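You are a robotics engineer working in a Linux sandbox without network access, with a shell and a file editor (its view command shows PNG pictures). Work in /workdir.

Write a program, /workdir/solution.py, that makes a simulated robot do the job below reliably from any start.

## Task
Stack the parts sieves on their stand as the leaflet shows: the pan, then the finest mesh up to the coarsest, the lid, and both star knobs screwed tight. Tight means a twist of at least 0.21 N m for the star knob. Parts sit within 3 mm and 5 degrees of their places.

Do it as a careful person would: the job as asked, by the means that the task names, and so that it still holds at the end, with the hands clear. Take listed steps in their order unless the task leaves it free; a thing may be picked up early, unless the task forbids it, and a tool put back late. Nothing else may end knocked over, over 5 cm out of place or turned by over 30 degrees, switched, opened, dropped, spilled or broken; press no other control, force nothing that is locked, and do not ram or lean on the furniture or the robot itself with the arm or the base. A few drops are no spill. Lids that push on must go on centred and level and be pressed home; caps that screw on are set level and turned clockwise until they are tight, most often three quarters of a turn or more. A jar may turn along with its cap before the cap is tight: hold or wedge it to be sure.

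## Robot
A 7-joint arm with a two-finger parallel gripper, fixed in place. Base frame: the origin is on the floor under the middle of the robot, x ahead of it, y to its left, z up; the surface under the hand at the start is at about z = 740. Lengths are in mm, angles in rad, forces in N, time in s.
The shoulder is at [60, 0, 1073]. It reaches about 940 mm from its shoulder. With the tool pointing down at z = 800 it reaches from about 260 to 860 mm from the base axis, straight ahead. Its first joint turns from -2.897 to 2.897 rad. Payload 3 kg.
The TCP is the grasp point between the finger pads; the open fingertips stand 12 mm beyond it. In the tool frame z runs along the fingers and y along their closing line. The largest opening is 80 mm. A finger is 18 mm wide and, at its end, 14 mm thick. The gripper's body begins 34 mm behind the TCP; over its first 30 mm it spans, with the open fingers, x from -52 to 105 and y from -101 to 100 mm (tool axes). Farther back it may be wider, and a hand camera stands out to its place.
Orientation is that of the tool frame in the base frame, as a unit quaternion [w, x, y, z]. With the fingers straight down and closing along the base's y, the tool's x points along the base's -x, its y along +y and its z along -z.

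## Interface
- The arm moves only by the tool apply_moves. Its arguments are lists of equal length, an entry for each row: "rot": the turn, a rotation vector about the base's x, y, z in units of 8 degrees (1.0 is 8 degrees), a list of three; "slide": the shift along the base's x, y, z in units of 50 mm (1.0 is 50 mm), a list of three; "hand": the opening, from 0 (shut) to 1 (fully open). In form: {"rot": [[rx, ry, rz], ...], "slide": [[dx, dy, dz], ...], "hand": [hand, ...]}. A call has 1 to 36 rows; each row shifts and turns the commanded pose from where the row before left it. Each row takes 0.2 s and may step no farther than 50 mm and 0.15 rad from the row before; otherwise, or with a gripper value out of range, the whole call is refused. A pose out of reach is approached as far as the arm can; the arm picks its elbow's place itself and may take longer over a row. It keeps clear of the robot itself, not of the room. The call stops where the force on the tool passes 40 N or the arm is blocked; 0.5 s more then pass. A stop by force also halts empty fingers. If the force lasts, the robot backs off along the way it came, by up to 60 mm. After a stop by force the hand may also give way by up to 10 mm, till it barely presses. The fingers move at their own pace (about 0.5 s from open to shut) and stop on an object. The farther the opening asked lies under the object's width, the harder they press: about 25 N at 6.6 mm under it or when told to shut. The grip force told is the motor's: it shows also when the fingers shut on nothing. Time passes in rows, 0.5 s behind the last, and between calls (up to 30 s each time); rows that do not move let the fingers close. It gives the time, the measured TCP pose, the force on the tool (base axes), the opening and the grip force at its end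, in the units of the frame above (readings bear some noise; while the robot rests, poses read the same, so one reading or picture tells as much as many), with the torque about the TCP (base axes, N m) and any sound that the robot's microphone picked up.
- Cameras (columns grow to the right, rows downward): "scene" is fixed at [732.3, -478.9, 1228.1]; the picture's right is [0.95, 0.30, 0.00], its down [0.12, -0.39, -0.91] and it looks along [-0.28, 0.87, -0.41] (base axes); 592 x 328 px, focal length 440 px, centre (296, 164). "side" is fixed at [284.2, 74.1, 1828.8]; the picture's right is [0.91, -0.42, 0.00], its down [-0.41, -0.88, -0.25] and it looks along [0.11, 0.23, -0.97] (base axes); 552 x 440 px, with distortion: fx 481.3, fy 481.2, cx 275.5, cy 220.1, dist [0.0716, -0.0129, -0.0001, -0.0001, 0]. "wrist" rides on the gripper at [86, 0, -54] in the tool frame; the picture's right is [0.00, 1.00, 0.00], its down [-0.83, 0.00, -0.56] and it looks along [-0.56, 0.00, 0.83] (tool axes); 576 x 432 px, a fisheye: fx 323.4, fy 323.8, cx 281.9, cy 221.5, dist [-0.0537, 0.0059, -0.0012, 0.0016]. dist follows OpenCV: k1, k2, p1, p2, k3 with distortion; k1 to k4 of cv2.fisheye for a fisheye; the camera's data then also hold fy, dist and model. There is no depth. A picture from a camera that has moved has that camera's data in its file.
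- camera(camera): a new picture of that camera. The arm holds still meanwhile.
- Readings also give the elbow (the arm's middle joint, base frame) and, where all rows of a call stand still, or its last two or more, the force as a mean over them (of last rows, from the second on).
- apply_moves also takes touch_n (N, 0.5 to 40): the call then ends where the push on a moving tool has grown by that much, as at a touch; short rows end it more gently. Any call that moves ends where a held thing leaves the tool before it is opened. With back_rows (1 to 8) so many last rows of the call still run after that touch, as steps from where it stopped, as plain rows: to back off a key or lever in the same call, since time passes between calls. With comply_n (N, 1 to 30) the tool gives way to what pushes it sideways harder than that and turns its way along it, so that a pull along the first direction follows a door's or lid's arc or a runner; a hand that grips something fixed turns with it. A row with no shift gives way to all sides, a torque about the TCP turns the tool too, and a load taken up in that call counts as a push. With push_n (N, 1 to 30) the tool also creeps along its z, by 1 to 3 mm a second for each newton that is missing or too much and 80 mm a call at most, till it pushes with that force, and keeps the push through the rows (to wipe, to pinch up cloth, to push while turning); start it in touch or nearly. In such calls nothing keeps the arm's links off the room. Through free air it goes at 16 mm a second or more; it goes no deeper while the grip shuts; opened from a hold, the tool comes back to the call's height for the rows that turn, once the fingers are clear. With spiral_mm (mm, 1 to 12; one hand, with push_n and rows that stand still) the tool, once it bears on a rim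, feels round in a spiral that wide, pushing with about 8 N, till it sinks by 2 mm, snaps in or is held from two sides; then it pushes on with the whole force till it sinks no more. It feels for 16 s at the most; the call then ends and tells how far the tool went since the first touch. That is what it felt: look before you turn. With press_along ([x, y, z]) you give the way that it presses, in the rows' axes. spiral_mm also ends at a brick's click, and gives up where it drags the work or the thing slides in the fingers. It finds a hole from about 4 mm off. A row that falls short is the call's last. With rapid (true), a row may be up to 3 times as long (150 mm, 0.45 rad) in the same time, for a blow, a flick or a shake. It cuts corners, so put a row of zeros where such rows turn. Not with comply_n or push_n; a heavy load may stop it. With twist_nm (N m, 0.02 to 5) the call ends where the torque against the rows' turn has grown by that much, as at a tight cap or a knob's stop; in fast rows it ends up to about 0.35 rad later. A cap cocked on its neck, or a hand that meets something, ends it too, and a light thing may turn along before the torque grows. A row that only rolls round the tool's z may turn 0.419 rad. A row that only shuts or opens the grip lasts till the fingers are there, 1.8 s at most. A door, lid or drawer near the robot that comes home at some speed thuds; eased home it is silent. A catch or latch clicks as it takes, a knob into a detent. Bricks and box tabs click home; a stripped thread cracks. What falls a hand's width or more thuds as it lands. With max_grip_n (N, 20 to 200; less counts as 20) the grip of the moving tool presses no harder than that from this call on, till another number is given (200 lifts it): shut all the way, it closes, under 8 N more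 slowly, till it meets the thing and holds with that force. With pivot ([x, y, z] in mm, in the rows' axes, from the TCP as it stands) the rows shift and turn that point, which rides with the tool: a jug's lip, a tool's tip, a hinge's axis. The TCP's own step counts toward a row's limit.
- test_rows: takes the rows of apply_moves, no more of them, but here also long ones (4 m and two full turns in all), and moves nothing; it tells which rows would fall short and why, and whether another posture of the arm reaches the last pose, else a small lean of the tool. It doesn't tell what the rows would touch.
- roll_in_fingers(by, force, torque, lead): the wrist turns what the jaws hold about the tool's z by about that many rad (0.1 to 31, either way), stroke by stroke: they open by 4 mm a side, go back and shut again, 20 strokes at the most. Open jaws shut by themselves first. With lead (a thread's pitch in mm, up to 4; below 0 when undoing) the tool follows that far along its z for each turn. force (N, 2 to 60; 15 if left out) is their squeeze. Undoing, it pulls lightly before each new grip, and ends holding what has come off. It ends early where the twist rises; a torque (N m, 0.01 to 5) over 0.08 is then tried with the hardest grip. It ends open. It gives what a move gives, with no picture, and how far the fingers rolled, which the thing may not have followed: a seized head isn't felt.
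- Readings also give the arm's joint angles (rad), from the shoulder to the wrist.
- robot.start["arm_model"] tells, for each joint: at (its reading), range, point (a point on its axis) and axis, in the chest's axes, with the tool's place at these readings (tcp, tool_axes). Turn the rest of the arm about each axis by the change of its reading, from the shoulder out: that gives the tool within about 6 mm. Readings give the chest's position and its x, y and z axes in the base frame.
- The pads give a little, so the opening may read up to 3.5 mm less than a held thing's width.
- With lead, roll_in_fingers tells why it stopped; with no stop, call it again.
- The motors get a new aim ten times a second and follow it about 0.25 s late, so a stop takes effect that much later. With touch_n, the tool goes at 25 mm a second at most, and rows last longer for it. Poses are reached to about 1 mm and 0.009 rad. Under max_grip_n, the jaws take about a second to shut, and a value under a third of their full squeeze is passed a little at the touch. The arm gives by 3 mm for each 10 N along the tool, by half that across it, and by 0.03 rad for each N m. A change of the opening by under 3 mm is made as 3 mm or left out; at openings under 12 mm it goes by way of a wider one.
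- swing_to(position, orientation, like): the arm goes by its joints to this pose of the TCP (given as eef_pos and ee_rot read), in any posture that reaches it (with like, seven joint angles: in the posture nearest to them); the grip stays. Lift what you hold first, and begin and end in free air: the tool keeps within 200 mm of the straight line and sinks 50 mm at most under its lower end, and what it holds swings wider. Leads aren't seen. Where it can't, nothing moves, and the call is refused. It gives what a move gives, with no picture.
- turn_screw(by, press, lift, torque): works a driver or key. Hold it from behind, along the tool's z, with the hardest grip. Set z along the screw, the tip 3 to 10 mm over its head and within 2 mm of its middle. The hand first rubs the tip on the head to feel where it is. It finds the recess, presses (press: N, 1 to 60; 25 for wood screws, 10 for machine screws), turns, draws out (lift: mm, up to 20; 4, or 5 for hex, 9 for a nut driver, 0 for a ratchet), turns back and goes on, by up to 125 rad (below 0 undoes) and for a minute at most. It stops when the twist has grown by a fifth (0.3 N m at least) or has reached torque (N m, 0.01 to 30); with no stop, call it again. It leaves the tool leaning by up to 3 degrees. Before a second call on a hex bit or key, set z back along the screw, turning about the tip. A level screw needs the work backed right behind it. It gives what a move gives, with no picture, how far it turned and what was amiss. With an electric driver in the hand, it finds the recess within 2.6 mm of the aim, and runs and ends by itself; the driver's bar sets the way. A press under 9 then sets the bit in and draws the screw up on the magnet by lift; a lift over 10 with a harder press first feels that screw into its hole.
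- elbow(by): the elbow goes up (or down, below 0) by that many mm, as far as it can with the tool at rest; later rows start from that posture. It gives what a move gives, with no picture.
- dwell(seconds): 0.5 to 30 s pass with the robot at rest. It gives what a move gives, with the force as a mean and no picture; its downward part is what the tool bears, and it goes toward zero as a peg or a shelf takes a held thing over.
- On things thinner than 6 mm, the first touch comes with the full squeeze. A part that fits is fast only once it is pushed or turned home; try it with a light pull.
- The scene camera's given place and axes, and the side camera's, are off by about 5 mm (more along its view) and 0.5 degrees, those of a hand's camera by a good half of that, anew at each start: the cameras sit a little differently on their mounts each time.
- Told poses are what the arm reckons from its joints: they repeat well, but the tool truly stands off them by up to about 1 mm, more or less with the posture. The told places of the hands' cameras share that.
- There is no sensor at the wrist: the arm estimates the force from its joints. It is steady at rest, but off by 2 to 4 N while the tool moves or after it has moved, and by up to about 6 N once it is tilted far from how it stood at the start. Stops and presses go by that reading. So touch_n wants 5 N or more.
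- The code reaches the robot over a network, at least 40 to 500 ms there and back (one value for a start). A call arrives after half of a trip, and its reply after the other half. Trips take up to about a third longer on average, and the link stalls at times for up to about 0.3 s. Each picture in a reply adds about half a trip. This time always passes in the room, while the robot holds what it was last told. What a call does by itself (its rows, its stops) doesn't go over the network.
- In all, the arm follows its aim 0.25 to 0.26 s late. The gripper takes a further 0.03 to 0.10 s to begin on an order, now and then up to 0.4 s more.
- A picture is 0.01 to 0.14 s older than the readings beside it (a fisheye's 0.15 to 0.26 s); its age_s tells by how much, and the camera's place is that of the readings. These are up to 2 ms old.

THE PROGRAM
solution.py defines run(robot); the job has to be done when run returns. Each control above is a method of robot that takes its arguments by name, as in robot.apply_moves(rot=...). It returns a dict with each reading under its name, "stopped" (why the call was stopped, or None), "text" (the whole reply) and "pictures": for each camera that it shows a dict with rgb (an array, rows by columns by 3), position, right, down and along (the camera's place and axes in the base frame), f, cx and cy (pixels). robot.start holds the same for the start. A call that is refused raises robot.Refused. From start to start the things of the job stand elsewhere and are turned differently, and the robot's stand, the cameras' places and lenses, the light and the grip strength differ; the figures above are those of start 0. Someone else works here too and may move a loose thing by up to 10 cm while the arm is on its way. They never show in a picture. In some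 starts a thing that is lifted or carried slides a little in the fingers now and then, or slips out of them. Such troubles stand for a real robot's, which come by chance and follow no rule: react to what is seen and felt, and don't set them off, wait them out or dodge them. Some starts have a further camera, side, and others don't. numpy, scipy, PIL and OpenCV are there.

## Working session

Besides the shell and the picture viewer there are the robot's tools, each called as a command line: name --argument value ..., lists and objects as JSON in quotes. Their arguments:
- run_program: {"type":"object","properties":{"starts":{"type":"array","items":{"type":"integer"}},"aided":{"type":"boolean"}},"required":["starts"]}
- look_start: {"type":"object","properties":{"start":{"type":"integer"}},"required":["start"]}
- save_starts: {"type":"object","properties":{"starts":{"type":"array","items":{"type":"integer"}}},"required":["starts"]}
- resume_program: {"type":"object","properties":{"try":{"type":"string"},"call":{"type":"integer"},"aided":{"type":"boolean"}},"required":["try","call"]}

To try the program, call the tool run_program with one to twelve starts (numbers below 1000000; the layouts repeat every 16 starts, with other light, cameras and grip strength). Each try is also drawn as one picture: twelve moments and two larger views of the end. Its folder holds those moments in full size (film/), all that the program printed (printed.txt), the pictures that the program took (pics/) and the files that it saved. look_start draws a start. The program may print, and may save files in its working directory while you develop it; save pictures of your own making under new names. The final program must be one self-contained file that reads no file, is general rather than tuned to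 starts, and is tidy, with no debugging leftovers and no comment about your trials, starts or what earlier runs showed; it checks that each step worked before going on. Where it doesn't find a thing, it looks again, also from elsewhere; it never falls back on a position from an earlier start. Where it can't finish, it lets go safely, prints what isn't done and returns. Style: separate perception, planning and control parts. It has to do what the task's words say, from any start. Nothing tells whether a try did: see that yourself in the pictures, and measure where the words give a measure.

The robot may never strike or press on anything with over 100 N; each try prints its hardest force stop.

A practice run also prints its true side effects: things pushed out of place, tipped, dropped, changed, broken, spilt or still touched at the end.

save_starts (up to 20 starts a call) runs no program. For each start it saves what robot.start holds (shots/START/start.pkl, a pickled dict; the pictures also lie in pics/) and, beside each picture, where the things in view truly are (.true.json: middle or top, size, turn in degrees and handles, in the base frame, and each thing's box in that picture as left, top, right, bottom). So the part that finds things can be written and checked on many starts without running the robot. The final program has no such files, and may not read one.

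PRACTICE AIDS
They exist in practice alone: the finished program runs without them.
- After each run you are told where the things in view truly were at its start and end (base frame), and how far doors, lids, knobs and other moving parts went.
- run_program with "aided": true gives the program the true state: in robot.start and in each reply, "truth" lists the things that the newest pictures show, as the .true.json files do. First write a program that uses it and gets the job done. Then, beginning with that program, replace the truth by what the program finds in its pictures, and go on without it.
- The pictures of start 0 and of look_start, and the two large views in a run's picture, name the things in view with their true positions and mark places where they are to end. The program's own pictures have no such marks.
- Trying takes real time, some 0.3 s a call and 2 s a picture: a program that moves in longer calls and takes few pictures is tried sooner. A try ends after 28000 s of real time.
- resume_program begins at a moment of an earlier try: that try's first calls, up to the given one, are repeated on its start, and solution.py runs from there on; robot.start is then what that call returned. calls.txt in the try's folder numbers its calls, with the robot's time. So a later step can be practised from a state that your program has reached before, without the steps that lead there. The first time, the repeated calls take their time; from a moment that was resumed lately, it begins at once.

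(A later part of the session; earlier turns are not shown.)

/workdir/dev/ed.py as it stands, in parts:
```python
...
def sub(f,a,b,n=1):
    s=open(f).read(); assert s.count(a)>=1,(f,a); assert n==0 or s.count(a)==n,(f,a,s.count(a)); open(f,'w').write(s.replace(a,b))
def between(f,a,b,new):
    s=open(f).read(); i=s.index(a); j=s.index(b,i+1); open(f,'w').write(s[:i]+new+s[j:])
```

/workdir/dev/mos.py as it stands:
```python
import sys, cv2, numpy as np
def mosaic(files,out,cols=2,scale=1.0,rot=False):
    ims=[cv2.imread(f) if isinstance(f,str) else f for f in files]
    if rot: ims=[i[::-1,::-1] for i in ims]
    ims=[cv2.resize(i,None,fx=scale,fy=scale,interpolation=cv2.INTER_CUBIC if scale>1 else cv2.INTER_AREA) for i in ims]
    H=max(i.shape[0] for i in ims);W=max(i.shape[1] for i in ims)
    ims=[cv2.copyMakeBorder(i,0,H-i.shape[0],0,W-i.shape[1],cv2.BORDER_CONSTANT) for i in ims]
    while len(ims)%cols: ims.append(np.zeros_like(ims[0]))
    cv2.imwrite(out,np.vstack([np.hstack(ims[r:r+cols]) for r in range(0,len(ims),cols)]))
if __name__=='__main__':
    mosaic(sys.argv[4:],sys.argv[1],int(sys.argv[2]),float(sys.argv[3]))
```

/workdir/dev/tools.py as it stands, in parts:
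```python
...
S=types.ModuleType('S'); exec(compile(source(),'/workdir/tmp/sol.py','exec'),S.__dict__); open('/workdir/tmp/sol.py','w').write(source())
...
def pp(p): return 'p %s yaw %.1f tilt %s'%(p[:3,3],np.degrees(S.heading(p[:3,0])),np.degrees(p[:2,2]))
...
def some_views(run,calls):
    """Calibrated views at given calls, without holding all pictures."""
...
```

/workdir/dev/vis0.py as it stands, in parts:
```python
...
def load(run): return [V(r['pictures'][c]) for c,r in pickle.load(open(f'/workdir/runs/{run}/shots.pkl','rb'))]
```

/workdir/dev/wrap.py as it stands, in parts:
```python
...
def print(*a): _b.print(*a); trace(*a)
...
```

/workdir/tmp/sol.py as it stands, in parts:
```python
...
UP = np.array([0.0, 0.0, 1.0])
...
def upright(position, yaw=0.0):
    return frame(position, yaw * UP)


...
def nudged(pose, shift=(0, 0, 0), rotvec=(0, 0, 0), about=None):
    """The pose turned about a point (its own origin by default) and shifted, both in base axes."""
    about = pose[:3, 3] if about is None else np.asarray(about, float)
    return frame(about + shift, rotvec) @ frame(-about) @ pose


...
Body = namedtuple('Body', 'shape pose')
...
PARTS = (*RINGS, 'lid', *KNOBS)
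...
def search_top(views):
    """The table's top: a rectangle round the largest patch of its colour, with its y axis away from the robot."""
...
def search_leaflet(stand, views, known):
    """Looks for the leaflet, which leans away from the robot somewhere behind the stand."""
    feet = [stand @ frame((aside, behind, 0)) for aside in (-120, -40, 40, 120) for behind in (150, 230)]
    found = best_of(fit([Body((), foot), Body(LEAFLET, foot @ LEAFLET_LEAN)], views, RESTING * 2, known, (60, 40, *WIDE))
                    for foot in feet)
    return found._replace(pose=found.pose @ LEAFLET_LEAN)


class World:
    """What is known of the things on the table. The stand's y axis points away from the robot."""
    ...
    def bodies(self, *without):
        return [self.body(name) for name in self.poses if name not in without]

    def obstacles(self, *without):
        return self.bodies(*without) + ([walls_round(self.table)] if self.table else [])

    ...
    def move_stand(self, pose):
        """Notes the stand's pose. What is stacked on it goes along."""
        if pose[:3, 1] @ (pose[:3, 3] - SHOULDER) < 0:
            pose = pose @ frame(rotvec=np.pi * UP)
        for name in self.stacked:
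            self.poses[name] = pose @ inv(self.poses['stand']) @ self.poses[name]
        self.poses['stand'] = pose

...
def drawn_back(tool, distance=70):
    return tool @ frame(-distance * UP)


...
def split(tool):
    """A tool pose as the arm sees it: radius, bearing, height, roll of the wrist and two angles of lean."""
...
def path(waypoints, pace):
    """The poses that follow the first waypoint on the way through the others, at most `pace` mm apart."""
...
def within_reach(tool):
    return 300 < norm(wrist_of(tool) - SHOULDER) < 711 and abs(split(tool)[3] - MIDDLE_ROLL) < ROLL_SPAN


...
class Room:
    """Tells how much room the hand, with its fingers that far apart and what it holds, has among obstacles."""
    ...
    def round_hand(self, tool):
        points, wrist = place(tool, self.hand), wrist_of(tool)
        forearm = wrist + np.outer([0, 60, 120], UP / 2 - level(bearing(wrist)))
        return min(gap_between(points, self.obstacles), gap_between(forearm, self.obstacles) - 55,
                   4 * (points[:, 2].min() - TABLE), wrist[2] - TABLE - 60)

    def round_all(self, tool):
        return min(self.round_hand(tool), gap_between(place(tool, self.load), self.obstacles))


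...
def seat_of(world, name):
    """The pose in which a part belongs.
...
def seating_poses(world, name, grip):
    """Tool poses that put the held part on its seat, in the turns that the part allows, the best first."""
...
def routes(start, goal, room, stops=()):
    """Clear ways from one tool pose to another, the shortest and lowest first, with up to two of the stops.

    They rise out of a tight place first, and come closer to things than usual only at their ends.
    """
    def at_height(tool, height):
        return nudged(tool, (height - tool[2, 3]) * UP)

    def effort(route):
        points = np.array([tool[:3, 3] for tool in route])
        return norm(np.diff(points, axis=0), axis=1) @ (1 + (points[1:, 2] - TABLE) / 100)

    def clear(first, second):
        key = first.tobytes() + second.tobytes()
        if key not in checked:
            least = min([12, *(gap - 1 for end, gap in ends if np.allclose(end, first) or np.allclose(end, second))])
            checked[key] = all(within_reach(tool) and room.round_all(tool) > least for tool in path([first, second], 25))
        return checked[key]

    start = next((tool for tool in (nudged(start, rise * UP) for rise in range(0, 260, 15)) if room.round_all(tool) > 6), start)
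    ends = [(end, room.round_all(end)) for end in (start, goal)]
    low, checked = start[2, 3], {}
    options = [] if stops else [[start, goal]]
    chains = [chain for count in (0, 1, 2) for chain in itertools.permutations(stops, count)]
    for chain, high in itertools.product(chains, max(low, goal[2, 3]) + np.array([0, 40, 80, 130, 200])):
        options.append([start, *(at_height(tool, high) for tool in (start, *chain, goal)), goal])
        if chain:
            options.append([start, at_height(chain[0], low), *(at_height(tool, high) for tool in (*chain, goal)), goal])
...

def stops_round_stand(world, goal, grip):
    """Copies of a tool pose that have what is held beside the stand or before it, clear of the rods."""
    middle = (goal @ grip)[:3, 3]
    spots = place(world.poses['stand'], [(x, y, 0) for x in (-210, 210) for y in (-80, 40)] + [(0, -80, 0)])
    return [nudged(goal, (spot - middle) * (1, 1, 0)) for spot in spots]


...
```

```bash
cd /workdir; cat dev/tools.py | head -80; python3 - <<'E'
import pickle
log=pickle.load(open('runs/024_start2/log.pkl','rb'))
for n,(name,kw,r) in enumerate(log):
    if name=='camera': last=r
for t in last['truth']: print(t)
E
```

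```text
import sys, json, glob, pickle, types, cv2, numpy as np
sys.path.insert(0,'/workdir/dev')
from mos import mosaic
np.set_printoptions(suppress=True,linewidth=200,precision=2)
def source(): return ''.join(open(f).read() for f in sorted(glob.glob('/workdir/src/[a-z]_*.py')))
S=types.ModuleType('S'); exec(compile(source(),'/workdir/tmp/sol.py','exec'),S.__dict__); open('/workdir/tmp/sol.py','w').write(source())
def leaf_pose(c,yaw):
    p=S.upright([0,0,0],np.radians(yaw))@S.frame(rotvec=[-S.LEAFLET_LEAN,0,0]); 
    return p
def true_body(t):
    n=t['name']; c=t['centre']; y=np.radians(t['yaw']); z=t['foot_top_z'][0]
    if 'leaflet' in n: return None
    sh=S.STAND if 'stand' in n else S.LID if 'lid' in n else S.KNOB if 'knob' in n else S.ring_shape(n.split()[0].replace('grey','pale')) if ('sieve' in n or 'pan' in n) else None
    return sh and S.Body(sh,S.upright([c[0],c[1],z],y))
def pixel_rays(pic):
    h,w=pic['rgb'].shape[:2]; uv=np.stack(np.meshgrid(np.arange(w),np.arange(h)),-1).reshape(-1,2).astype(float)
    q=(uv-[pic['cx'],pic['cy']])/[pic['f'],pic.get('fy',pic['f'])]
    if pic.get('model')=='fisheye':
        k=pic['dist']; rd=np.hypot(*q.T)+1e-9; t=rd.copy()
        for _ in range(8): t=rd/(1+t*t*(k[0]+t*t*(k[1]+t*t*(k[2]+t*t*k[3]))))
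        d=np.c_[q*(np.sin(t)/rd)[:,None],np.cos(t)]
    else: d=np.c_[q,np.ones(len(q))]; d/=np.linalg.norm(d,axis=1,keepdims=True)
    return d
def tool_pose(r):
    q=r['ee_rot']; return S.frame(r['eef_pos'],S.Rotation.from_quat([*q[1:],q[0]]).as_rotvec())
def cam_pose(pic):
    p=np.eye(4); u,_,vt=np.linalg.svd(np.array([pic['right'],pic['down'],pic['along']]).T); p[:3,:3]=u@vt; p[:3,3]=pic['position']; return p
def render(pic,bodies,cam=None):
    cam=cam_pose(pic) if cam is None else cam; d=pixel_rays(pic)@cam[:3,:3].T
    best=np.full(len(d),np.inf); lab=np.full(len(d),-1); names=[]
    for bi,b in enumerate(bodies):
        I=np.linalg.inv(b.pose); o=S.place(I,cam[:3,3]); r=d@I[:3,:3].T
        for s in b.shape:
            t=s.hit(o,r); m=t<best; best[m]=t[m]; lab[m]=len(names); names.append((bi,s.colour))
    return lab.reshape(pic['rgb'].shape[:2]),names
def contour(pic,lab,zoom=2):
    im=cv2.resize(pic['rgb'][...,::-1].copy(),None,fx=zoom,fy=zoom,interpolation=cv2.INTER_CUBIC); L=cv2.resize(lab.astype(np.int16),None,fx=zoom,fy=zoom,interpolation=cv2.INTER_NEAREST)
    e=(L!=np.roll(L,1,0))|(L!=np.roll(L,1,1)); im[e]=(255,255,0); return im
def start_truth(n):
    T={}
    for f in glob.glob(f'/workdir/shots/{n}/pics/*.true.json'):
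        t=json.load(open(f)); t=t if isinstance(t,list) else t.get('things',t)
        for x in t: T[(x['name'],tuple(x['centre']))]=x
    return list(T.values())
def mkview(c,r,mount=np.eye(4)):
    a=r.get('arm',r); v=S.View(r['pictures'][c],S.Body(S.hand_shape(a['finger_gap']),tool_pose(a)),mount); v.pic=r['pictures'][c]; v.truth=r.get('truth'); v.arm=a; return v
def views_of(run,mount=np.eye(4)): return [mkview(c,r,mount) for c,r in pickle.load(open(f'/workdir/runs/{run}/shots.pkl','rb')) if c=='wrist']
def draw(v,group,others=(),reach=1,zoom=2,box=None):
    im=cv2.resize(v.pic['rgb'][...,::-1].copy(),None,fx=zoom,fy=zoom,interpolation=cv2.INTER_CUBIC)
    e=S.match_edges(v,group,others,reach); uv=v.project(e.points); err=S.misfit(e,e.points)
    for p,t,f,c,r in zip(uv,e.targets,e.found,e.coloured,err):
        q=tuple(int(round(x)) for x in (p+.5)*zoom-.5)
        col=((0,255,0) if c else (255,255,0)) if f and abs(r)<1.5 else ((0,0,255) if c else (255,0,255))
        cv2.circle(im,q,1 if zoom<3 else 2,col,-1)
    if box is not None and len(uv):
        c=((uv.min(0)+uv.max(0))/2*zoom).astype(int); M=np.float32([[1,0,box-c[0]],[0,1,box-c[1]]]); im=cv2.warpAffine(im,M,(2*box,2*box))
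    return im
def pp(p): return 'p %s yaw %.1f tilt %s'%(p[:3,3],np.degrees(S.heading(p[:3,0])),np.degrees(p[:2,2]))
def classes(v):
    cols=np.array([(0,0,255),(0,255,0),(0,255,255),(255,0,0),(200,200,200),(40,70,110),(0,128,255)],float)
    im=v.layers[...,3:10]@cols; k=v.layers[...,10:11]; return (im*(1-k)+k*np.array([255,0,255])).astype(np.uint8)
_s=pickle.load(open('/workdir/shots/0/start.pkl','rb')); CAM_IN_TOOL=np.linalg.inv(tool_pose(_s))@cam_pose(_s['pictures']['wrist'])
def mkview(c,r,mount=np.eye(4)):
    pic=r['pictures'][c]; a=r.get('arm',r); tool=cam_pose(pic)@np.linalg.inv(CAM_IN_TOOL)
    v=S.View(pic,S.Body(S.hand_shape(a.get('finger_gap',80)),tool),mount); v.pic=pic; v.truth=r.get('truth'); v.arm=a; return v
NOMINAL=CAM_IN_TOOL.copy(); NOMINAL[:3,3]=(86,0,-54)
def mkview(c,r,mount=None):
    pic=r['pictures'][c]; a=r.get('arm',r)
    tool=tool_pose(a) if 'ee_rot' in a else S.frame([1.5,.15,-.35])@cam_pose(pic)@np.linalg.inv(NOMINAL)
    v=S.View(pic,S.Body(S.hand_shape(a.get('finger_gap',80)),tool),NOMINAL if mount is None else mount); v.pic=pic; v.truth=r.get('truth'); v.arm=a; return v
def views_of(run,mount=None): return [mkview(c,r,mount) for c,r in pickle.load(open(f'/workdir/runs/{run}/shots.pkl','rb')) if c=='wrist']
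def mount_of(v): return np.linalg.inv(v.hand.pose)@v.pose
def pm(m): d=np.linalg.inv(NOMINAL)@m; return '%s %s'%(d[:3,3],S.Rotation.from_matrix(d[:3,:3]).as_rotvec()*100)

def log_of(run): return pickle.load(open(f'/workdir/runs/{run}/log.pkl','rb'))
def log_views(run,mount=None):
    out=[]; L=log_of(run)
    pic=L[0][2]['pictures']['wrist']; m0=np.linalg.inv(tool_pose(L[0][2]))@cam_pose(pic)
    for i,(n,kw,r) in enumerate(L):
        if 'eef_pos' in r: arm=r
{'name': 'grey catch pan', 'centre': [506.0, 336.0, 773.0], 'size': [112.0, 112.0, 39.0], 'yaw': -160.0, 'tilt': 0, 'foot_top_z': [754.0, 793.0]}
{'name': 'yellow fine sieve', 'centre': [506.0, 336.0, 805.0], 'size': [112.0, 112.0, 39.0], 'yaw': -6.0, 'tilt': 0, 'foot_top_z': [786.0, 825.0]}
{'name': 'green medium sieve', 'centre': [506.0, 337.0, 837.0], 'size': [112.0, 112.0, 39.0], 'yaw': -21.0, 'tilt': 0, 'foot_top_z': [818.0, 857.0]}
{'name': 'red coarse sieve', 'centre': [506.0, 337.0, 869.0], 'size': [112.0, 112.0, 39.0], 'yaw': 33.0, 'tilt': 0, 'foot_top_z': [850.0, 889.0]}
{'name': 'blue sieve lid', 'centre': [506.0, 338.0, 903.0], 'size': [184.0, 112.0, 43.0], 'yaw': -47.0, 'tilt': 0, 'foot_top_z': [882.0, 925.0]}
{'name': 'star knob', 'centre': [453.0, 393.0, 910.0], 'size': [29.0, 28.0, 18.0], 'yaw': 45.0, 'tilt': 0, 'foot_top_z': [901.0, 919.0]}
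{'name': 'star knob', 'centre': [559.0, 280.0, 910.0], 'size': [29.0, 28.0, 18.0], 'yaw': -66.0, 'tilt': 0, 'foot_top_z': [901.0, 919.0]}
{'name': 'sieve stand', 'centre': [506.0, 336.0, 825.0], 'size': [200.0, 140.0, 170.0], 'yaw': -47.0, 'tilt': 0, 'foot_top_z': [740.0, 909.0]}
{'name': 'leaflet', 'centre': [808.0, 444.0, 873.0], 'size': [420.0, 193.0, 265.0], 'yaw': -64.0, 'tilt': 0, 'foot_top_z': [740.0, 1005.0]}
```

```bash
cd /workdir; L=$(grep -n "Setback" runs/024_start8/trace.txt | head -1 | cut -d: -f1); sed -n "$((L-14)),$((L+90))p" runs/024_start8/trace.txt | cut -c1-220
```

```text
 258 #110 pic 32 ('red coars', [258.0, 442.0], 850.0, -73.0, 0) ('blue siev', [257.0, 443.0], 882.0, 136.0, 0)
 258     stand 0.75/351 p [256.21 442.05 740.  ] yaw -44.8 tilt [0. 0.]
 259     see lid 0.89/175 p [256.18 442.92 882.63] yaw 135.3 tilt [ 0.33 -0.44]
 259     offset lid [-0.03  0.87  0.93] 0.5507166882340137
 259     offset first knob [ 101.11   53.   -168.3 ] 1.4787793334710982e-06
 265 #112 apply 28  -> t 173.2 [421.9, 446.9, 832.3] F [1.4, -0.6, 0.5] M [0.06, -0.08, 0.07] gap 44.4/0  
 267 #113 pic 33 ('grey catc', [258.0, 442.0], 754.0, 151.0, 0) ('yellow fi', [258.0, 443.0], 786.0, 153.0, 0) ('green med', [258.0, 442.0], 818.0, 170.0, 0) ('red coars', [258.0, 442.0], 850.0, -73.0, 0) ('blue siev', [
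 267     see first knob 0.81/84 p [412.19 441.16 740.  ] yaw 30.4 tilt [0. 0.]
 268 #114 apply 5  -> t 175.2 [416.7, 443.7, 797.8] F [1.5, -1.0, 1.2] M [0.13, -0.01, 0.17] gap 44.4/0  
 270 #115 apply 10 {'touch_n': 8} -> t 177.8 [412.0, 441.6, 763.5] F [1.6, -0.6, 1.3] M [0.05, -0.04, 0.11] gap 44.4/0  
 272 #116 apply 1  -> t 179.3 [412.1, 441.6, 763.5] F [1.5, -0.5, 1.3] M [0.03, -0.05, 0.12] gap 27.3/36  
 274 #117 apply 4  -> t 180.7 [411.1, 441.3, 794.0] F [2.0, -0.8, 1.4] M [0.05, 0.13, 0.02] gap 27.3/36  
 276 #118 pic 34 ('grey catc', [258.0, 442.0], 754.0, 151.0, 0) ('yellow fi', [258.0, 443.0], 786.0, 153.0, 0) ('green med', [258.0, 442.0], 818.0, 170.0, 0) ('red coars', [258.0, 442.0], 850.0, -73.0, 0) ('blue siev', [
 277     held first knob 0.80/101 p [ 1.41 -0.03 -0.54] yaw -0.0 tilt [-0.97  0.23]
 278 Setback: the first knob has to be taken another way.
 282 #119 apply 1  -> t 183.7 [411.1, 441.3, 793.9] F [2.0, -1.0, 1.2] M [0.06, 0.13, 0.02] gap 27.3/36  
 284 #121 apply 3  -> t 185.1 [410.3, 440.4, 778.9] F [0.8, -1.4, -0.3] M [0.02, -0.09, -0.03] gap 27.3/36  
 289 #122 apply 11 {'touch_n': 6} -> t 187.9 [410.8, 440.2, 763.5] F [0.4, -1.9, 1.3] M [0.13, -0.14, -0.07] gap 27.3/36 stopped in row 11: the force on the tool changed by as much as was ask 
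 290 #123 apply 1  -> t 188.9 [410.8, 440.2, 763.5] F [0.3, -1.7, 1.0] M [0.12, -0.15, -0.06] gap 43.5/0  
 291 #124 apply 6  -> t 190.7 [422.9, 446.1, 831.9] F [0.8, -1.5, -0.3] M [0.2, -0.05, 0.08] gap 43.5/0  
 292 #126 apply 9  -> t 193.2 [500.7, 339.8, 1121.1] F [1.2, -1.3, 0.8] M [0.02, -0.01, -0.21] gap 43.5/0  
 294 #127 pic 35
 296 #129 apply 8  -> t 195.8 [289.7, 507.2, 1121.2] F [1.8, -1.5, 0.0] M [0.02, 0.08, 0.04] gap 43.5/0  
 298 #130 pic 36
 300 #132 apply 8  -> t 198.4 [24.0, 555.3, 1120.9] F [3.0, -2.0, 0.6] M [0.08, 0.14, 0.09] gap 43.5/0  
 301 #133 pic 37
 301     stand 0.82/806 p [257.04 442.25 740.  ] yaw -44.6 tilt [0. 0.]
 302     see second knob 0.67/198 p [489.94 370.54 740.  ] yaw 17.6 tilt [0. 0.]
 303     spots [('0.39', array([412., 441., 754.])), ('0.14', array([417., 422., 813.])), ('0.13', array([391., 442., 813.])), ('0.10', array([413., 432., 784.])), ('0.09', array([370., 443., 871.])), ('0.08', array([398
 307 #135 apply 18  -> t 204.1 [432.0, 459.6, 829.0] F [1.4, -0.8, 2.2] M [-0.05, -0.15, -0.05] gap 43.5/0  
 309 #136 pic 38 ('yellow fi', [258.0, 443.0], 786.0, 153.0, 0) ('green med', [258.0, 442.0], 818.0, 170.0, 0) ('red coars', [258.0, 442.0], 850.0, -73.0, 0) ('blue siev', [257.0, 443.0], 882.0, 136.0, 0) ('star knob', [
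 314 #138 apply 25  -> t 210.2 [439.4, 436.3, 828.8] F [0.6, -1.2, 0.0] M [0.05, -0.21, 0.06] gap 43.5/0  
 316 #139 pic 39 ('star knob', [411.0, 440.0], 740.0, -148.0, 0) ('star knob', [491.0, 370.0], 740.0, 77.0, 0)
 322     tumbled first knob [411.5  441.34 754.  ] 2 0.85/167 p [410.67 440.76 740.  ] yaw 32.0 tilt [0. 0.] 0.85/168 p [411.01 440.68 740.2 ] yaw 32.7 tilt [-0.88  0.08]
 322     offset first knob [  98.84   52.61 -168.3 ] 2.091309789151873e-06
 331 #141 apply 22  -> t 222.2 [420.1, 448.1, 826.9] F [1.2, 0.3, 0.6] M [0.0, -0.17, 0.07] gap 43.5/0  
 333 #142 pic 40 ('grey catc', [258.0, 442.0], 754.0, 151.0, 0) ('yellow fi', [258.0, 443.0], 786.0, 153.0, 0) ('green med', [258.0, 442.0], 818.0, 170.0, 0) ('red coars', [258.0, 442.0], 850.0, -73.0, 0) ('blue siev', [
 333     see first knob 0.78/92 p [410.97 440.52 740.  ] yaw 30.7 tilt [0. 0.]
 334 #143 apply 5  -> t 224.1 [416.5, 443.2, 793.6] F [-0.5, -1.0, 2.1] M [0.0, -0.08, 0.01] gap 43.5/0  
 336 #144 apply 10 {'touch_n': 8} -> t 226.7 [411.6, 440.5, 759.7] F [0.8, -1.7, 0.8] M [0.17, -0.12, 0.11] gap 43.5/0  
 338 #145 apply 1  -> t 228.3 [411.6, 440.4, 759.7] F [0.9, -1.6, 0.7] M [0.16, -0.1, 0.11] gap 27.3/36  
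 340 #146 apply 4  -> t 229.7 [410.8, 440.1, 790.0] F [0.7, -0.8, -0.4] M [0.02, 0.01, 0.12] gap 27.3/36  
 341 #147 pic 41 ('grey catc', [258.0, 442.0], 754.0, 151.0, 0) ('yellow fi', [258.0, 443.0], 786.0, 153.0, 0) ('green med', [258.0, 442.0], 818.0, 170.0, 0) ('red coars', [258.0, 442.0], 850.0, -73.0, 0) ('blue siev', [
 341     held first knob 0.80/97 p [ 0.11 -0.19 -1.08] yaw -0.4 tilt [0.55 0.7 ]
 342 Setback: the first knob has to be taken another way.
 345 #148 apply 1  -> t 231.9 [410.8, 440.2, 789.9] F [0.4, -0.8, -0.6] M [0.01, 0.0, 0.12] gap 27.3/36  
 350 #150 apply 12  -> t 235.3 [575.5, 84.6, 775.8] F [0.7, -0.2, 0.0] M [0.0, 0.08, 0.14] gap 27.3/36  
 354 #151 apply 11 {'touch_n': 6} -> t 238.2 [575.6, 85.2, 759.5] F [0.0, 0.0, 0.9] M [0.08, -0.12, 0.17] gap 27.3/36 stopped in row 11: the force on the tool changed by as much as was ask 
 355 #152 apply 1  -> t 239.2 [575.5, 85.2, 759.5] F [0.3, -0.1, 0.1] M [0.08, -0.12, 0.18] gap 43.5/0  
 356 #153 apply 6  -> t 241.0 [586.8, 84.5, 828.8] F [0.7, -1.0, 0.5] M [0.12, -0.15, -0.06] gap 43.5/0  
 358 #155 apply 10  -> t 243.8 [500.8, 339.3, 1121.2] F [1.0, -0.6, 0.3] M [-0.01, -0.16, -0.12] gap 43.5/0  
 360 #156 pic 42
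 362 #158 apply 8  -> t 246.3 [289.9, 507.1, 1121.1] F [2.4, -1.6, 0.4] M [0.15, -0.05, -0.07] gap 43.5/0  
 364 #159 pic 43
 366 #161 apply 8  -> t 249.1 [24.9, 555.5, 1120.8] F [1.8, -2.0, 0.0] M [0.01, 0.03, 0.05] gap 43.5/0  
 367 #162 pic 44
 367     stand 0.81/805 p [256.46 442.36 740.  ] yaw -44.6 tilt [0. 0.]
 367     see second knob 0.66/198 p [489.24 370.6  740.  ] yaw 15.8 tilt [0. 0.]
 368     spots [('0.32', array([575.,  83., 754.])), ('0.09', array([919., 404., 754.])), ('0.06', array([854., 460., 754.])), ('0.05', array([902., 435., 754.])), ('0.05', array([822., 454., 754.])), ('0.05', array([832
 372 #164 apply 21  -> t 255.2 [573.2, 78.0, 834.8] F [1.3, -0.5, 0.6] M [-0.06, 0.04, -0.17] gap 43.5/0  
 374 #165 pic 45 ('star knob', [575.0, 84.0], 740.0, -179.0, 0)
 377 #167 apply 16  -> t 259.5 [580.1, 81.7, 835.0] F [1.1, -1.2, 0.0] M [0.04, 0.03, 0.04] gap 43.5/0  
 379 #168 pic 46 ('star knob', [575.0, 84.0], 740.0, -179.0, 0)
 386     tumbled first knob [575.3   82.77 754.  ] 2 0.84/165 p [574.82  85.14 740.  ] yaw 0.2 tilt [0. 0.] 0.84/165 p [574.36  84.86 740.64] yaw -0.8 tilt [0.85 0.48]
 386     offset first knob [ 263.56 -303.13 -168.3 ] 8.537736462515939e-07
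 391 #170 apply 5  -> t 268.4 [575.3, 85.7, 825.7] F [1.7, -0.6, 0.8] M [-0.03, 0.03, 0.02] gap 43.5/0  
 392 #171 pic 47 ('star knob', [575.0, 84.0], 740.0, -179.0, 0)
 392     see first knob 0.85/95 p [575.18  85.99 740.  ] yaw 1.7 tilt [0. 0.]
 393 #172 apply 5  -> t 270.4 [575.7, 86.2, 790.3] F [1.5, -0.6, 0.7] M [-0.12, 0.12, 0.03] gap 43.5/0  
 395 #173 apply 10 {'touch_n': 8} -> t 273.0 [576.0, 86.1, 754.9] F [1.2, -1.0, 0.8] M [0.07, -0.13, 0.09] gap 43.5/0  
 396 #174 apply 1  -> t 274.0 [576.0, 86.1, 754.9] F [1.3, -0.8, 0.8] M [0.06, -0.13, 0.09] gap 28.5/36  
 398 #175 apply 4  -> t 275.4 [575.2, 86.1, 785.7] F [1.4, -1.0, 0.1] M [0.14, -0.21, -0.03] gap 28.5/36  
 399 #176 pic 48 ('star knob', [575.0, 84.0], 771.0, -179.0, 0)
 399     held first knob 0.88/114 p [-0.24 -0.21  0.11] yaw -1.2 tilt [-0.3  -0.57]
 406 #178 apply 21  -> t 281.0 [311.2, 388.9, 943.3] F [1.3, -1.0, 1.3] M [-0.06, 0.12, -0.1] gap 28.5/36  
 408 #179 pic 49 ('blue siev', [257.0, 443.0], 882.0, 136.0, 0) ('star knob', [313.0, 388.0], 929.0, -95.0, 0)
 408     held first knob 0.82/111 p [-0.45 -0.62  0.42] yaw 0.1 tilt [0.71 0.45]
 408     stand 0.86/413 p [256.4  442.85 740.  ] yaw -44.6 tilt [0. 0.]
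 410 #180 apply 2  -> t 282.5 [310.2, 389.5, 943.1] F [1.3, -0.8, 0.7] M [-0.06, 0.06, -0.04] gap 28.5/36  
 414 #181 apply 14 {'touch_n': 6} -> t 285.5 [310.6, 388.8, 923.3] F [-0.8, -0.8, 1.2] M [0.08, 0.17, 0.04] gap 28.2/36 stopped in row 12: the force on the tool changed by as much as was ask 
 414     depth [ 0.23 -0.61  0.52]
 426 #182 apply 23 {'push_n': 5, 'twist_nm': 0.45} -> t 290.7 [313.3, 387.1, 922.6] F [7.7, -3.6, 2.2] M [-0.23, -0.05, 0.09] gap 28.2/36  
 429 #183 apply 4 {'touch_n': 6} -> t 291.8 [313.3, 387.1, 922.6] F [6.7, -2.9, -0.6] M [-0.16, -0.03, 0.1] gap 28.2/37 stopped in row 2: the force on the tool changed by as much as was aske 
 431 #184 apply 1  -> t 292.8 [311.9, 388.1, 922.5] F [0.8, -0.5, 0.6] M [-0.05, -0.12, 0.1] gap 44.1/0  
 432 #185 apply 6  -> t 294.6 [311.4, 388.8, 992.8] F [0.5, -1.6, 0.3] M [-0.01, -0.01, 0.01] gap 44.1/0  
 433 #186 pic 50 ('red coars', [258.0, 442.0], 850.0, -73.0, 0) ('blue siev', [257.0, 443.0], 882.0, 136.0, 0) ('star knob', [313.0, 388.0], 908.0, 83.0, 0)
 433     stand 0.88/108 p [257.09 442.37 740.  ] yaw -44.5 tilt [0. 0.]
 433     see first knob 0.83/95 p [311.78 388.3  907.75] yaw -98.4 tilt [ 1.98 -1.65]
 433     offset first knob [-0.19 -0.06 -0.55] 2.574931300621982
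 433     offset second knob [ 287.04 -125.77 -168.3 ] 3.1945284701301985e-06
 436 #188 apply 20  -> t 299.9 [489.3, 371.1, 824.9] F [-0.4, -1.2, 0.6] M [0.08, -0.18, 0.07] gap 44.1/0  
 437 #189 pic 51 ('star knob', [313.0, 388.0], 908.0, 83.0, 0) ('star knob', [491.0, 370.0], 740.0, 77.0, 0)
 438     see second knob 0.83/95 p [490.44 371.32 740.  ] yaw 17.1 tilt [0. 0.]
 439 #190 apply 5  -> t 301.8 [490.4, 371.4, 789.9] F [0.2, -0.8, 0.3] M [0.1, -0.18, 0.04] gap 44.1/0  
 440 #191 apply 10 {'touch_n': 8} -> t 304.4 [490.1, 371.1, 754.8] F [1.1, -0.7, 0.3] M [-0.01, -0.12, -0.05] gap 44.1/0  
 441 #192 apply 1  -> t 305.4 [490.1, 371.1, 754.8] F [0.8, -0.5, 0.2] M [-0.03, -0.15, -0.05] gap 27.6/36  
 442 #193 apply 3  -> t 306.6 [489.9, 371.5, 774.6] F [0.5, -1.2, -0.1] M [-0.03, -0.06, -0.08] gap 27.6/36  
 443 #194 pic 52 ('star knob', [490.0, 371.0], 760.0, 77.0, 0)
 444     held second knob 0.83/109 p [0.32 0.87 0.22] yaw 0.4 tilt [ 0.24 -0.15]
 449 #196 apply 19  -> t 311.9 [202.5, 496.6, 943.6] F [1.1, -1.4, -0.1] M [0.07, 0.03, -0.11] gap 27.6/36  
 450 #197 pic 53 ('green med', [258.0, 442.0], 818.0, 170.0, 0) ('red coars', [258.0, 442.0], 850.0, -73.0, 0) ('blue siev', [257.0, 443.0], 882.0, 136.0, 0) ('star knob', [313.0, 388.0], 908.0, 83.0, 0) ('star knob', [2
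 451     held second knob 0.82/111 p [-0.37 -0.84  0.55] yaw 0.8 tilt [-0.17  0.58]
 451     stand 0.88/201 p [256.73 441.7  740.  ] yaw -44.9 tilt [0. 0.]
 452 #198 apply 2  -> t 313.4 [202.6, 495.4, 943.3] F [1.4, -1.2, 0.1] M [0.05, 0.06, -0.11] gap 27.6/36  
 457 #199 apply 14 {'touch_n': 6} -> t 316.3 [202.1, 496.6, 923.3] F [0.4, -1.0, 0.6] M [0.08, 0.07, 0.05] gap 27.6/36 stopped in row 12: the force on the tool changed by as much as was ask 
```

View /workdir/runs/024_start8/film.png

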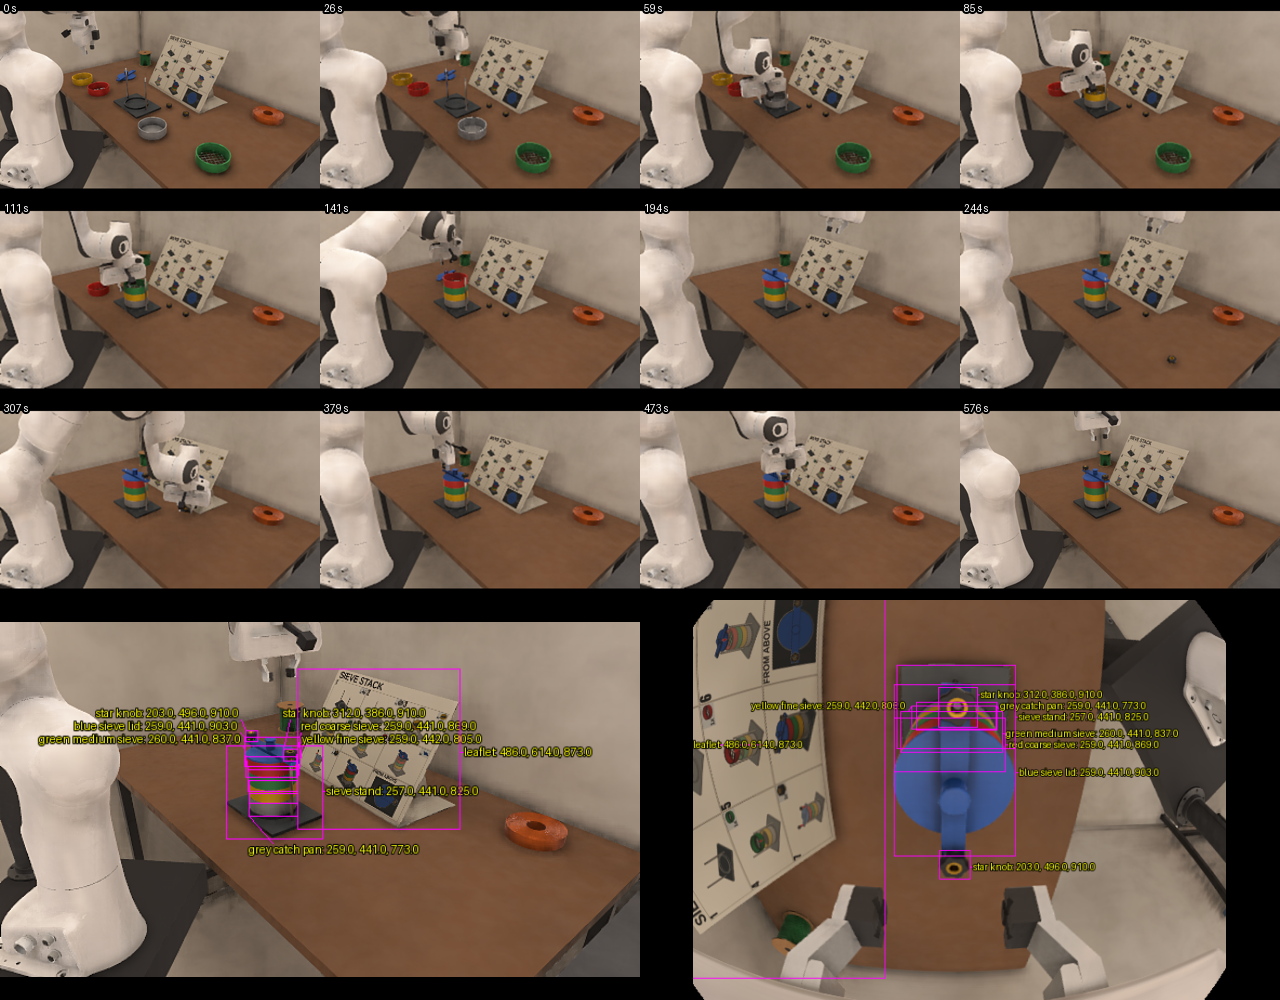

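```bash
cd /workdir; sed -n 80,140p dev/tools.py; cat dev/ed.py; cat dev/mk; head -30 runs/024_start8/trace.txt | cut -c1-200
```

```text
        if 'eef_pos' in r: arm=r
        if n=='camera':
            r['arm']=arm; v=mkview('wrist',r,m0 if mount is None else mount); v.call=i; out.append(v)
    return out
def all_truth(vs):
    T={}
    for v in vs:
        for t in v.truth or []: T[(t['name'],tuple(t['centre']))]=t
    return list(T.values())
def classes(v):
    cols=np.array([(0,0,255),(0,255,0),(0,255,255),(255,0,0),(0,128,255),(40,70,110),(255,255,255),(90,0,90)],float)
    return (v.layers[...,3:11]@cols).astype(np.uint8)
SURVEYS=['017_start%d'%i for i in (0,2,4,5,6,7)]+['018_start%d'%i for i in (1,8,9,10,11,12,13,14,15)]

S.note=lambda *a:None
def calibrated(run):
    vs=log_views(run); T=all_truth(vs[:8]); st=[true_body(t) for t in T if 'stand' in t['name']][:1]
    k=[i for i,v in enumerate(vs) if abs(v.hand.pose[2,3]-1000)<3][3]
    f=S.fit(st,vs[k-6:k+1],S.RESTING,(),S.WIDE+S.FINE,S.MOUNT); m=mount_of(vs[k])
    for v in vs: v.pose=v.hand.pose@m
    return vs,f.pose
ALL=SURVEYS+['022_start3','022_start9','022_start0','022_start13']
def survey(run):
    d=pickle.load(open(f'/workdir/tmp/sv/{run}.pkl','rb')); vs=[]
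    for pic,pose,gap in d['shots']:
        v=S.View(pic,S.Body(S.hand_shape(gap),pose),d['mount']); v.pic=pic; vs.append(v)
    return vs,d['stand'],d['T']
def some_views(run,calls):
    """Calibrated views at given calls, without holding all pictures."""
    L=log_of(run); pic=L[0][2]['pictures']['wrist']; m0=np.linalg.inv(tool_pose(L[0][2]))@cam_pose(pic); cams=[]
    for i,(n,kw,r) in enumerate(L):
        if 'eef_pos' in r: arm=r
        if n=='camera': r['arm']=arm; cams.append((i,r))
    def mk(i,r,m): v=mkview('wrist',r,m); v.call=i; return v
    k=[j for j,(i,r) in enumerate(cams) if abs(r['arm']['eef_pos'][2]-1000)<3][3]
    vs=[mk(i,r,m0) for i,r in cams[k-6:k+1]]
    st=S.search_table(S.KINDS['stand'],vs[:3],[],S.search_top(vs[:3])).pose
    f=S.fit([S.Body(S.STAND,st)],vs,S.RESTING,(),S.WIDE+S.FINE,S.MOUNT); m=mount_of(vs[-1])
    return vs,[mk(i,r,m) for i,r in cams if i in calls],f.pose
def truth_bodies(v): return [(t['name'],true_body(t)) for t in v.truth if true_body(t)]
A='src/a_geometry.py'; B='src/b_perception.py'; C='src/c_planning.py'; D='src/d_control.py'; J='src/e_job.py'
def sub(f,a,b,n=1):
    s=open(f).read(); assert s.count(a)>=1,(f,a); assert n==0 or s.count(a)==n,(f,a,s.count(a)); open(f,'w').write(s.replace(a,b))
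def between(f,a,b,new):
    s=open(f).read(); i=s.index(a); j=s.index(b,i+1); open(f,'w').write(s[:i]+new+s[j:])
cd /workdir; cat src/[a-z]_*.py $1 dev/wrap.py > solution.py
   2 #2 apply 16  -> t 3.9 [42.3, 558.6, 1123.6] F [1.7, -1.6, -0.6] M [0.01, -0.06, -0.05] gap 80.1/0  
   6 #3 pic 0
   9 #5 apply 2  -> t 6.1 [28.4, 558.4, 1123.5] F [1.4, -1.9, 0.9] M [0.1, 0.05, -0.02] gap 80.1/0  
  11 #6 pic 1
  13 #8 apply 8  -> t 8.7 [294.4, 508.3, 1123.8] F [1.7, -1.3, 1.3] M [0.11, -0.01, -0.02] gap 80.1/0  
  15 #9 pic 2
  17 #11 apply 8  -> t 11.4 [505.0, 338.9, 1124.0] F [1.9, -0.6, 0.5] M [-0.09, 0.02, 0.09] gap 80.1/0  
  20 #12 pic 3
  20     calibrate 0.86/304 p [258.34 442.8  740.  ] yaw 134.9 tilt [0. 0.]
  24 #14 apply 11  -> t 15.6 [241.9, 406.6, 1001.2] F [0.6, -0.6, 0.0] M [-0.04, -0.05, 0.06] gap 80.1/0  
  28 #15 pic 4
  30 #17 apply 12  -> t 19.0 [242.1, 406.9, 1000.9] F [0.9, 0.2, -0.6] M [-0.18, -0.08, 0.03] gap 80.1/0  
  33 #18 pic 5
  35 #20 apply 14  -> t 22.8 [241.9, 407.0, 1001.1] F [1.5, 0.0, 0.3] M [-0.11, 0.02, 0.12] gap 80.1/0  
  38 #21 pic 6
  40 #23 apply 12  -> t 26.1 [242.1, 407.0, 1001.1] F [0.4, -1.2, 0.2] M [0.08, 0.04, -0.03] gap 80.1/0  
  43 #24 pic 7
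  44     calibrate 0.90/886 p [257.49 441.95 740.  ] yaw -45.1 tilt [0. 0.]
  44     see pan 0.73/146 p [358.34 232.49 740.  ] yaw 0.0 tilt [0. 0.]
  44     see fine sieve 0.85/134 p [-106.17  692.16  740.  ] yaw 0.0 tilt [0. 0.]
  44     see medium sieve 0.78/119 p [575.78  85.08 740.  ] yaw 0.0 tilt [0. 0.]
  44     see coarse sieve 0.90/184 p [ 30.48 568.94 740.  ] yaw 0.0 tilt [0. 0.]
  45     see lid 0.72/154 p [129.66 794.28 740.  ] yaw 70.1 tilt [0. 0.]
  47     see first knob 0.73/195 p [411.97 440.81 740.  ] yaw 31.9 tilt [0. 0.]
  48     see second knob 0.67/201 p [489.61 370.35 740.  ] yaw 18.9 tilt [0. 0.]
  48     offset pan [ 100.84 -209.46  -13.7 ] 0.0
  55 #26 apply 36  -> t 37.8 [372.3, 284.6, 921.1] F [1.2, 0.8, 0.8] M [-0.07, 0.03, 0.14] gap 30.0/0  
  57 #27 apply 3  -> t 39.0 [372.1, 285.0, 840.7] F [1.6, -0.3, 0.7] M [-0.09, 0.03, 0.01] gap 30.0/0  
  59 #28 pic 8 ('grey catc', [359.0, 232.0], 740.0, 15.0, 0) ('sieve sta', [258.0, 442.0], 740.0, -45.0, 0)
  59     see pan 0.91/168 p [359.12 232.39 740.  ] yaw 0.0 tilt [0. 0.]
```

```bash
cd /workdir; cat > tmp/r8.py <<'E'
import sys; sys.path.insert(0,'dev')
from tools import *
import time
vs,views,st=some_views('024_start8',[118])
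W=S.World(); W.table=S.search_top(vs[:3]); W.move_stand(st)
W.poses['leaflet']=S.search_leaflet(W.poses['stand'],vs[:3],W.bodies()).pose
for n in S.PARTS[:5]:
    W.poses[n]=W.poses['stand'].copy(); W.poses[n]=S.seat_of(W,n); W.stacked.append(n)
W.poses['second knob']=S.upright((489.6,370.3,740),.33)
tool=views[0].hand.pose
W.poses['first knob']=S.upright((412.2,441.2,770.5),np.radians(30.4))
grip=np.linalg.inv(tool)@W.poses['first knob']
pickle.dump((W.poses,tuple(W.table),W.stacked,tool,grip),open('tmp/r8.pkl','wb'))
room=S.Room(W.obstacles('first knob'),27.3,S.Body(S.KNOB,grip))
print(pp(tool), S.split(tool))
for r in range(0,300,15):
    t=S.nudged(tool,r*S.UP); print(r,'%.1f'%room.round_all(t),S.within_reach(t), '%.1f'%room.round_all(S.drawn_back(tool,r)))
for g in S.seating_poses(W,'first knob',grip)[:20]:
    near=S.nudged(g,20*S.UP)
    print(S.split(g), '%.1f %.1f'%(room.round_hand(g),room.round_all(near)), next(S.routes(tool,near,room,S.stops_round_stand(W,near,grip)),None) is not None)
E
python3 tmp/r8.py
```

```text
p [411.1 441.3 794. ] yaw -149.4 tilt [-8.83 -4.9 ] [563.93   0.9  794.    -0.36   0.07   0.16]
0 6.9 True 6.9
15 5.3 True 7.5
30 4.8 True 6.4
45 2.1 True 7.0
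60 5.9 True 9.6
75 12.5 True 19.7
90 25.5 True 28.0
105 38.5 True 40.7
120 45.0 True 45.0
135 45.0 True 45.0
150 45.0 True 45.0
165 45.0 True 45.0
180 45.0 True 45.0
195 45.0 True 45.0
210 45.0 True 45.0
225 45.0 True 45.0
240 45.0 True 45.0
255 45.0 True 45.0
270 45.0 True 45.0
285 45.0 True 45.0
[461.41   0.99 931.8    1.54  -0.18   0.01] 10.7 19.8 False
[461.57   0.99 931.8    1.72  -0.18  -0.02] 10.7 19.8 False
[461.27   0.99 931.8    1.37  -0.17   0.04] 10.7 19.8 False
[461.75   0.99 931.8    1.89  -0.17  -0.05] 10.7 19.8 False
[461.15   0.99 931.8    1.19  -0.16   0.07] 10.7 19.8 False
[461.94   0.99 931.8    2.06  -0.16  -0.08] 10.7 19.8 False
[461.06   0.99 931.8    1.02  -0.15   0.1 ] 10.7 19.8 False
[462.13   0.99 931.8    2.24  -0.14  -0.11] 10.7 19.8 False
[461.01   0.99 931.8    0.84  -0.13   0.12] 10.7 19.8 False
[462.32   0.99 931.8    2.41  -0.12  -0.13] 10.7 19.8 False
[460.98   0.99 931.8    0.67  -0.11   0.14] 10.7 19.8 False
[462.51   0.99 931.8    2.59  -0.1   -0.15] 10.7 19.8 False
[460.99   0.99 931.8    0.49  -0.08   0.16] 10.7 19.8 False
[462.68   0.99 931.8    2.76  -0.07  -0.16] 10.7 19.8 False
[461.03   1.   931.8    0.32  -0.05   0.17] 10.7 19.8 False
[462.83   0.99 931.8    2.94  -0.04  -0.17] 10.7 19.8 False
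[461.11   1.   931.8    0.14  -0.02   0.18] 10.7 19.8 False
[462.96   0.99 931.8    3.11  -0.01  -0.18] 10.7 19.8 False
[461.21   1.   931.8   -0.03   0.01   0.18] 10.7 19.8 False
[463.06   0.99 931.8    3.29   0.02  -0.18] 10.7 19.8 False
```

```bash
cd /workdir; cp -r src tmp/src_v3; python3 - <<'E'
import sys; sys.path.insert(0,'dev')
from ed import *
sub(C,"""    They rise out of a tight place first, and come closer to things than usual only at their ends.
""","""    They leave a tight place upwards or back along the fingers, and come closer to things than usual only at their ends.
""")
between(C,"    start = next((tool for tool in (nudged(start, rise * UP)","def stops_round_stand",'''    def options(first):
        found, low = [] if stops else [[first, goal]], first[2, 3]
        chains = [chain for count in (0, 1, 2) for chain in itertools.permutations(stops, count)]
        for chain, high in itertools.product(chains, max(low, goal[2, 3]) + np.array([0, 40, 80, 130, 200])):
            found.append([first, *(at_height(tool, high) for tool in (first, *chain, goal)), goal])
            if chain:
                found.append([first, at_height(chain[0], low), *(at_height(tool, high) for tool in (*chain, goal)), goal])
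        return sorted(found, key=effort)

    start = next((tool for tool in (nudged(start, rise * UP) for rise in range(0, 260, 15)) if room.round_all(tool) > 6), start)
    back = drawn_back(start)
    ends, checked = [(end, room.round_all(end)) for end in (start, back, goal)], {}
    backed_out = [[start, *route] for route in options(back)] if room.round_all(back) > 6 else []
    return (route for route in options(start) + backed_out if all(map(clear, route, route[1:])))


''')
E
python3 tmp/r8.py | tail -8;  grep -n "Setback\|screwed\|tumbled\|offset" runs/024_start10/trace.txt | cut -c1-200
```

```text
[460.99   0.99 931.8    0.49  -0.08   0.16] 10.7 19.8 True
[462.68   0.99 931.8    2.76  -0.07  -0.16] 10.7 19.8 True
[461.03   1.   931.8    0.32  -0.05   0.17] 10.7 19.8 True
[462.83   0.99 931.8    2.94  -0.04  -0.17] 10.7 19.8 True
[461.11   1.   931.8    0.14  -0.02   0.18] 10.7 19.8 True
[462.96   0.99 931.8    3.11  -0.01  -0.18] 10.7 19.8 True
[461.21   1.   931.8   -0.03   0.01   0.18] 10.7 19.8 True
[463.06   0.99 931.8    3.29   0.02  -0.18] 10.7 19.8 True
26:  45     offset pan [  81.11 -189.3   -13.7 ] 0.0
37:  68 Setback: stopped in row 14: the held thing left the tool; the commanded pose is now the measured one.
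59: 101     tumbled pan [468.27 233.62 824.  ] 2 0.27/126 p [471.84 232.61 740.  ] yaw 0.0 tilt [0. 0.] 0.89/175 p [465.47 238.75 758.95] yaw 4.1 tilt [ 3.24 -8.04]
60: 101     offset pan [-4.22  9.37  5.25] 8.699599564614372
79: 131     offset pan [-0.15  1.27  0.48] 0.46144942873173506
85: 136     offset pan [0.04 1.32 0.03] 0.5929969991455611
86: 136     offset fine sieve [-350.72  275.77  -45.7 ] 0.0
105: 173     offset fine sieve [-0.51  0.55  0.19] 0.13527966907556985
111: 179     offset fine sieve [-0.64  0.8  -0.25] 0.53730189402857
112: 179     offset medium sieve [ 305.94 -182.99  -77.7 ] 0.0
131: 217     offset medium sieve [ 0.42 -0.58  0.27] 0.2443565926141432
137: 224     offset medium sieve [ 0.31 -0.2  -0.1 ] 0.0659130833910801
138: 224     offset coarse sieve [-201.71  109.26 -109.7 ] 0.0
157: 260     offset coarse sieve [-1.06  0.83  0.53] 0.33451216277595175
163: 266     offset coarse sieve [-1.13  0.82  0.07] 0.49051944555886584
164: 266     offset lid [ -45.34  380.97 -141.7 ] 0.0
183: 308     offset lid [0.4  0.66 0.54] 0.8460608676888136
189: 318     offset lid [ 0.28 -0.52  0.45] 0.2168309543222966
190: 318     offset first knob [  31.34  128.19 -168.3 ] 0.0
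214: 379     offset first knob [-0.84  1.86  0.02] 2.129787775796866
215: 379     offset second knob [ 224.57 -335.09 -168.3 ] 1.9090959104164224e-06
226: 396 Setback: stopped in row 8: the held thing left the tool; the commanded pose is now the measured one.
242: 430     tumbled second knob [609.05 -17.2  754.  ] 2 0.88/170 p [608.68 -16.   740.  ] yaw 24.1 tilt [0. 0.] 0.88/169 p [608.6  -15.72 739.45] yaw 23.9 tilt [ 0.95 -0.72]
243: 430     offset second knob [ 192.92 -299.96 -168.3 ] 0.0
267: 499     offset second knob [-0.53  1.05 -1.01] 3.3077299317340194
307: 600     screwed second knob 8.299872743267542
349: 721     screwed first knob 8.30055992504117
775:1334     offset lid [ 0.07 -0.08 -0.76] 0.2896488846696776
777:1334     offset first knob [ 0.1   0.46 -8.48] 1.1819361727589566
779:1334     offset second knob [ 0.51  0.54 -8.36] 1.8855074936190659
```

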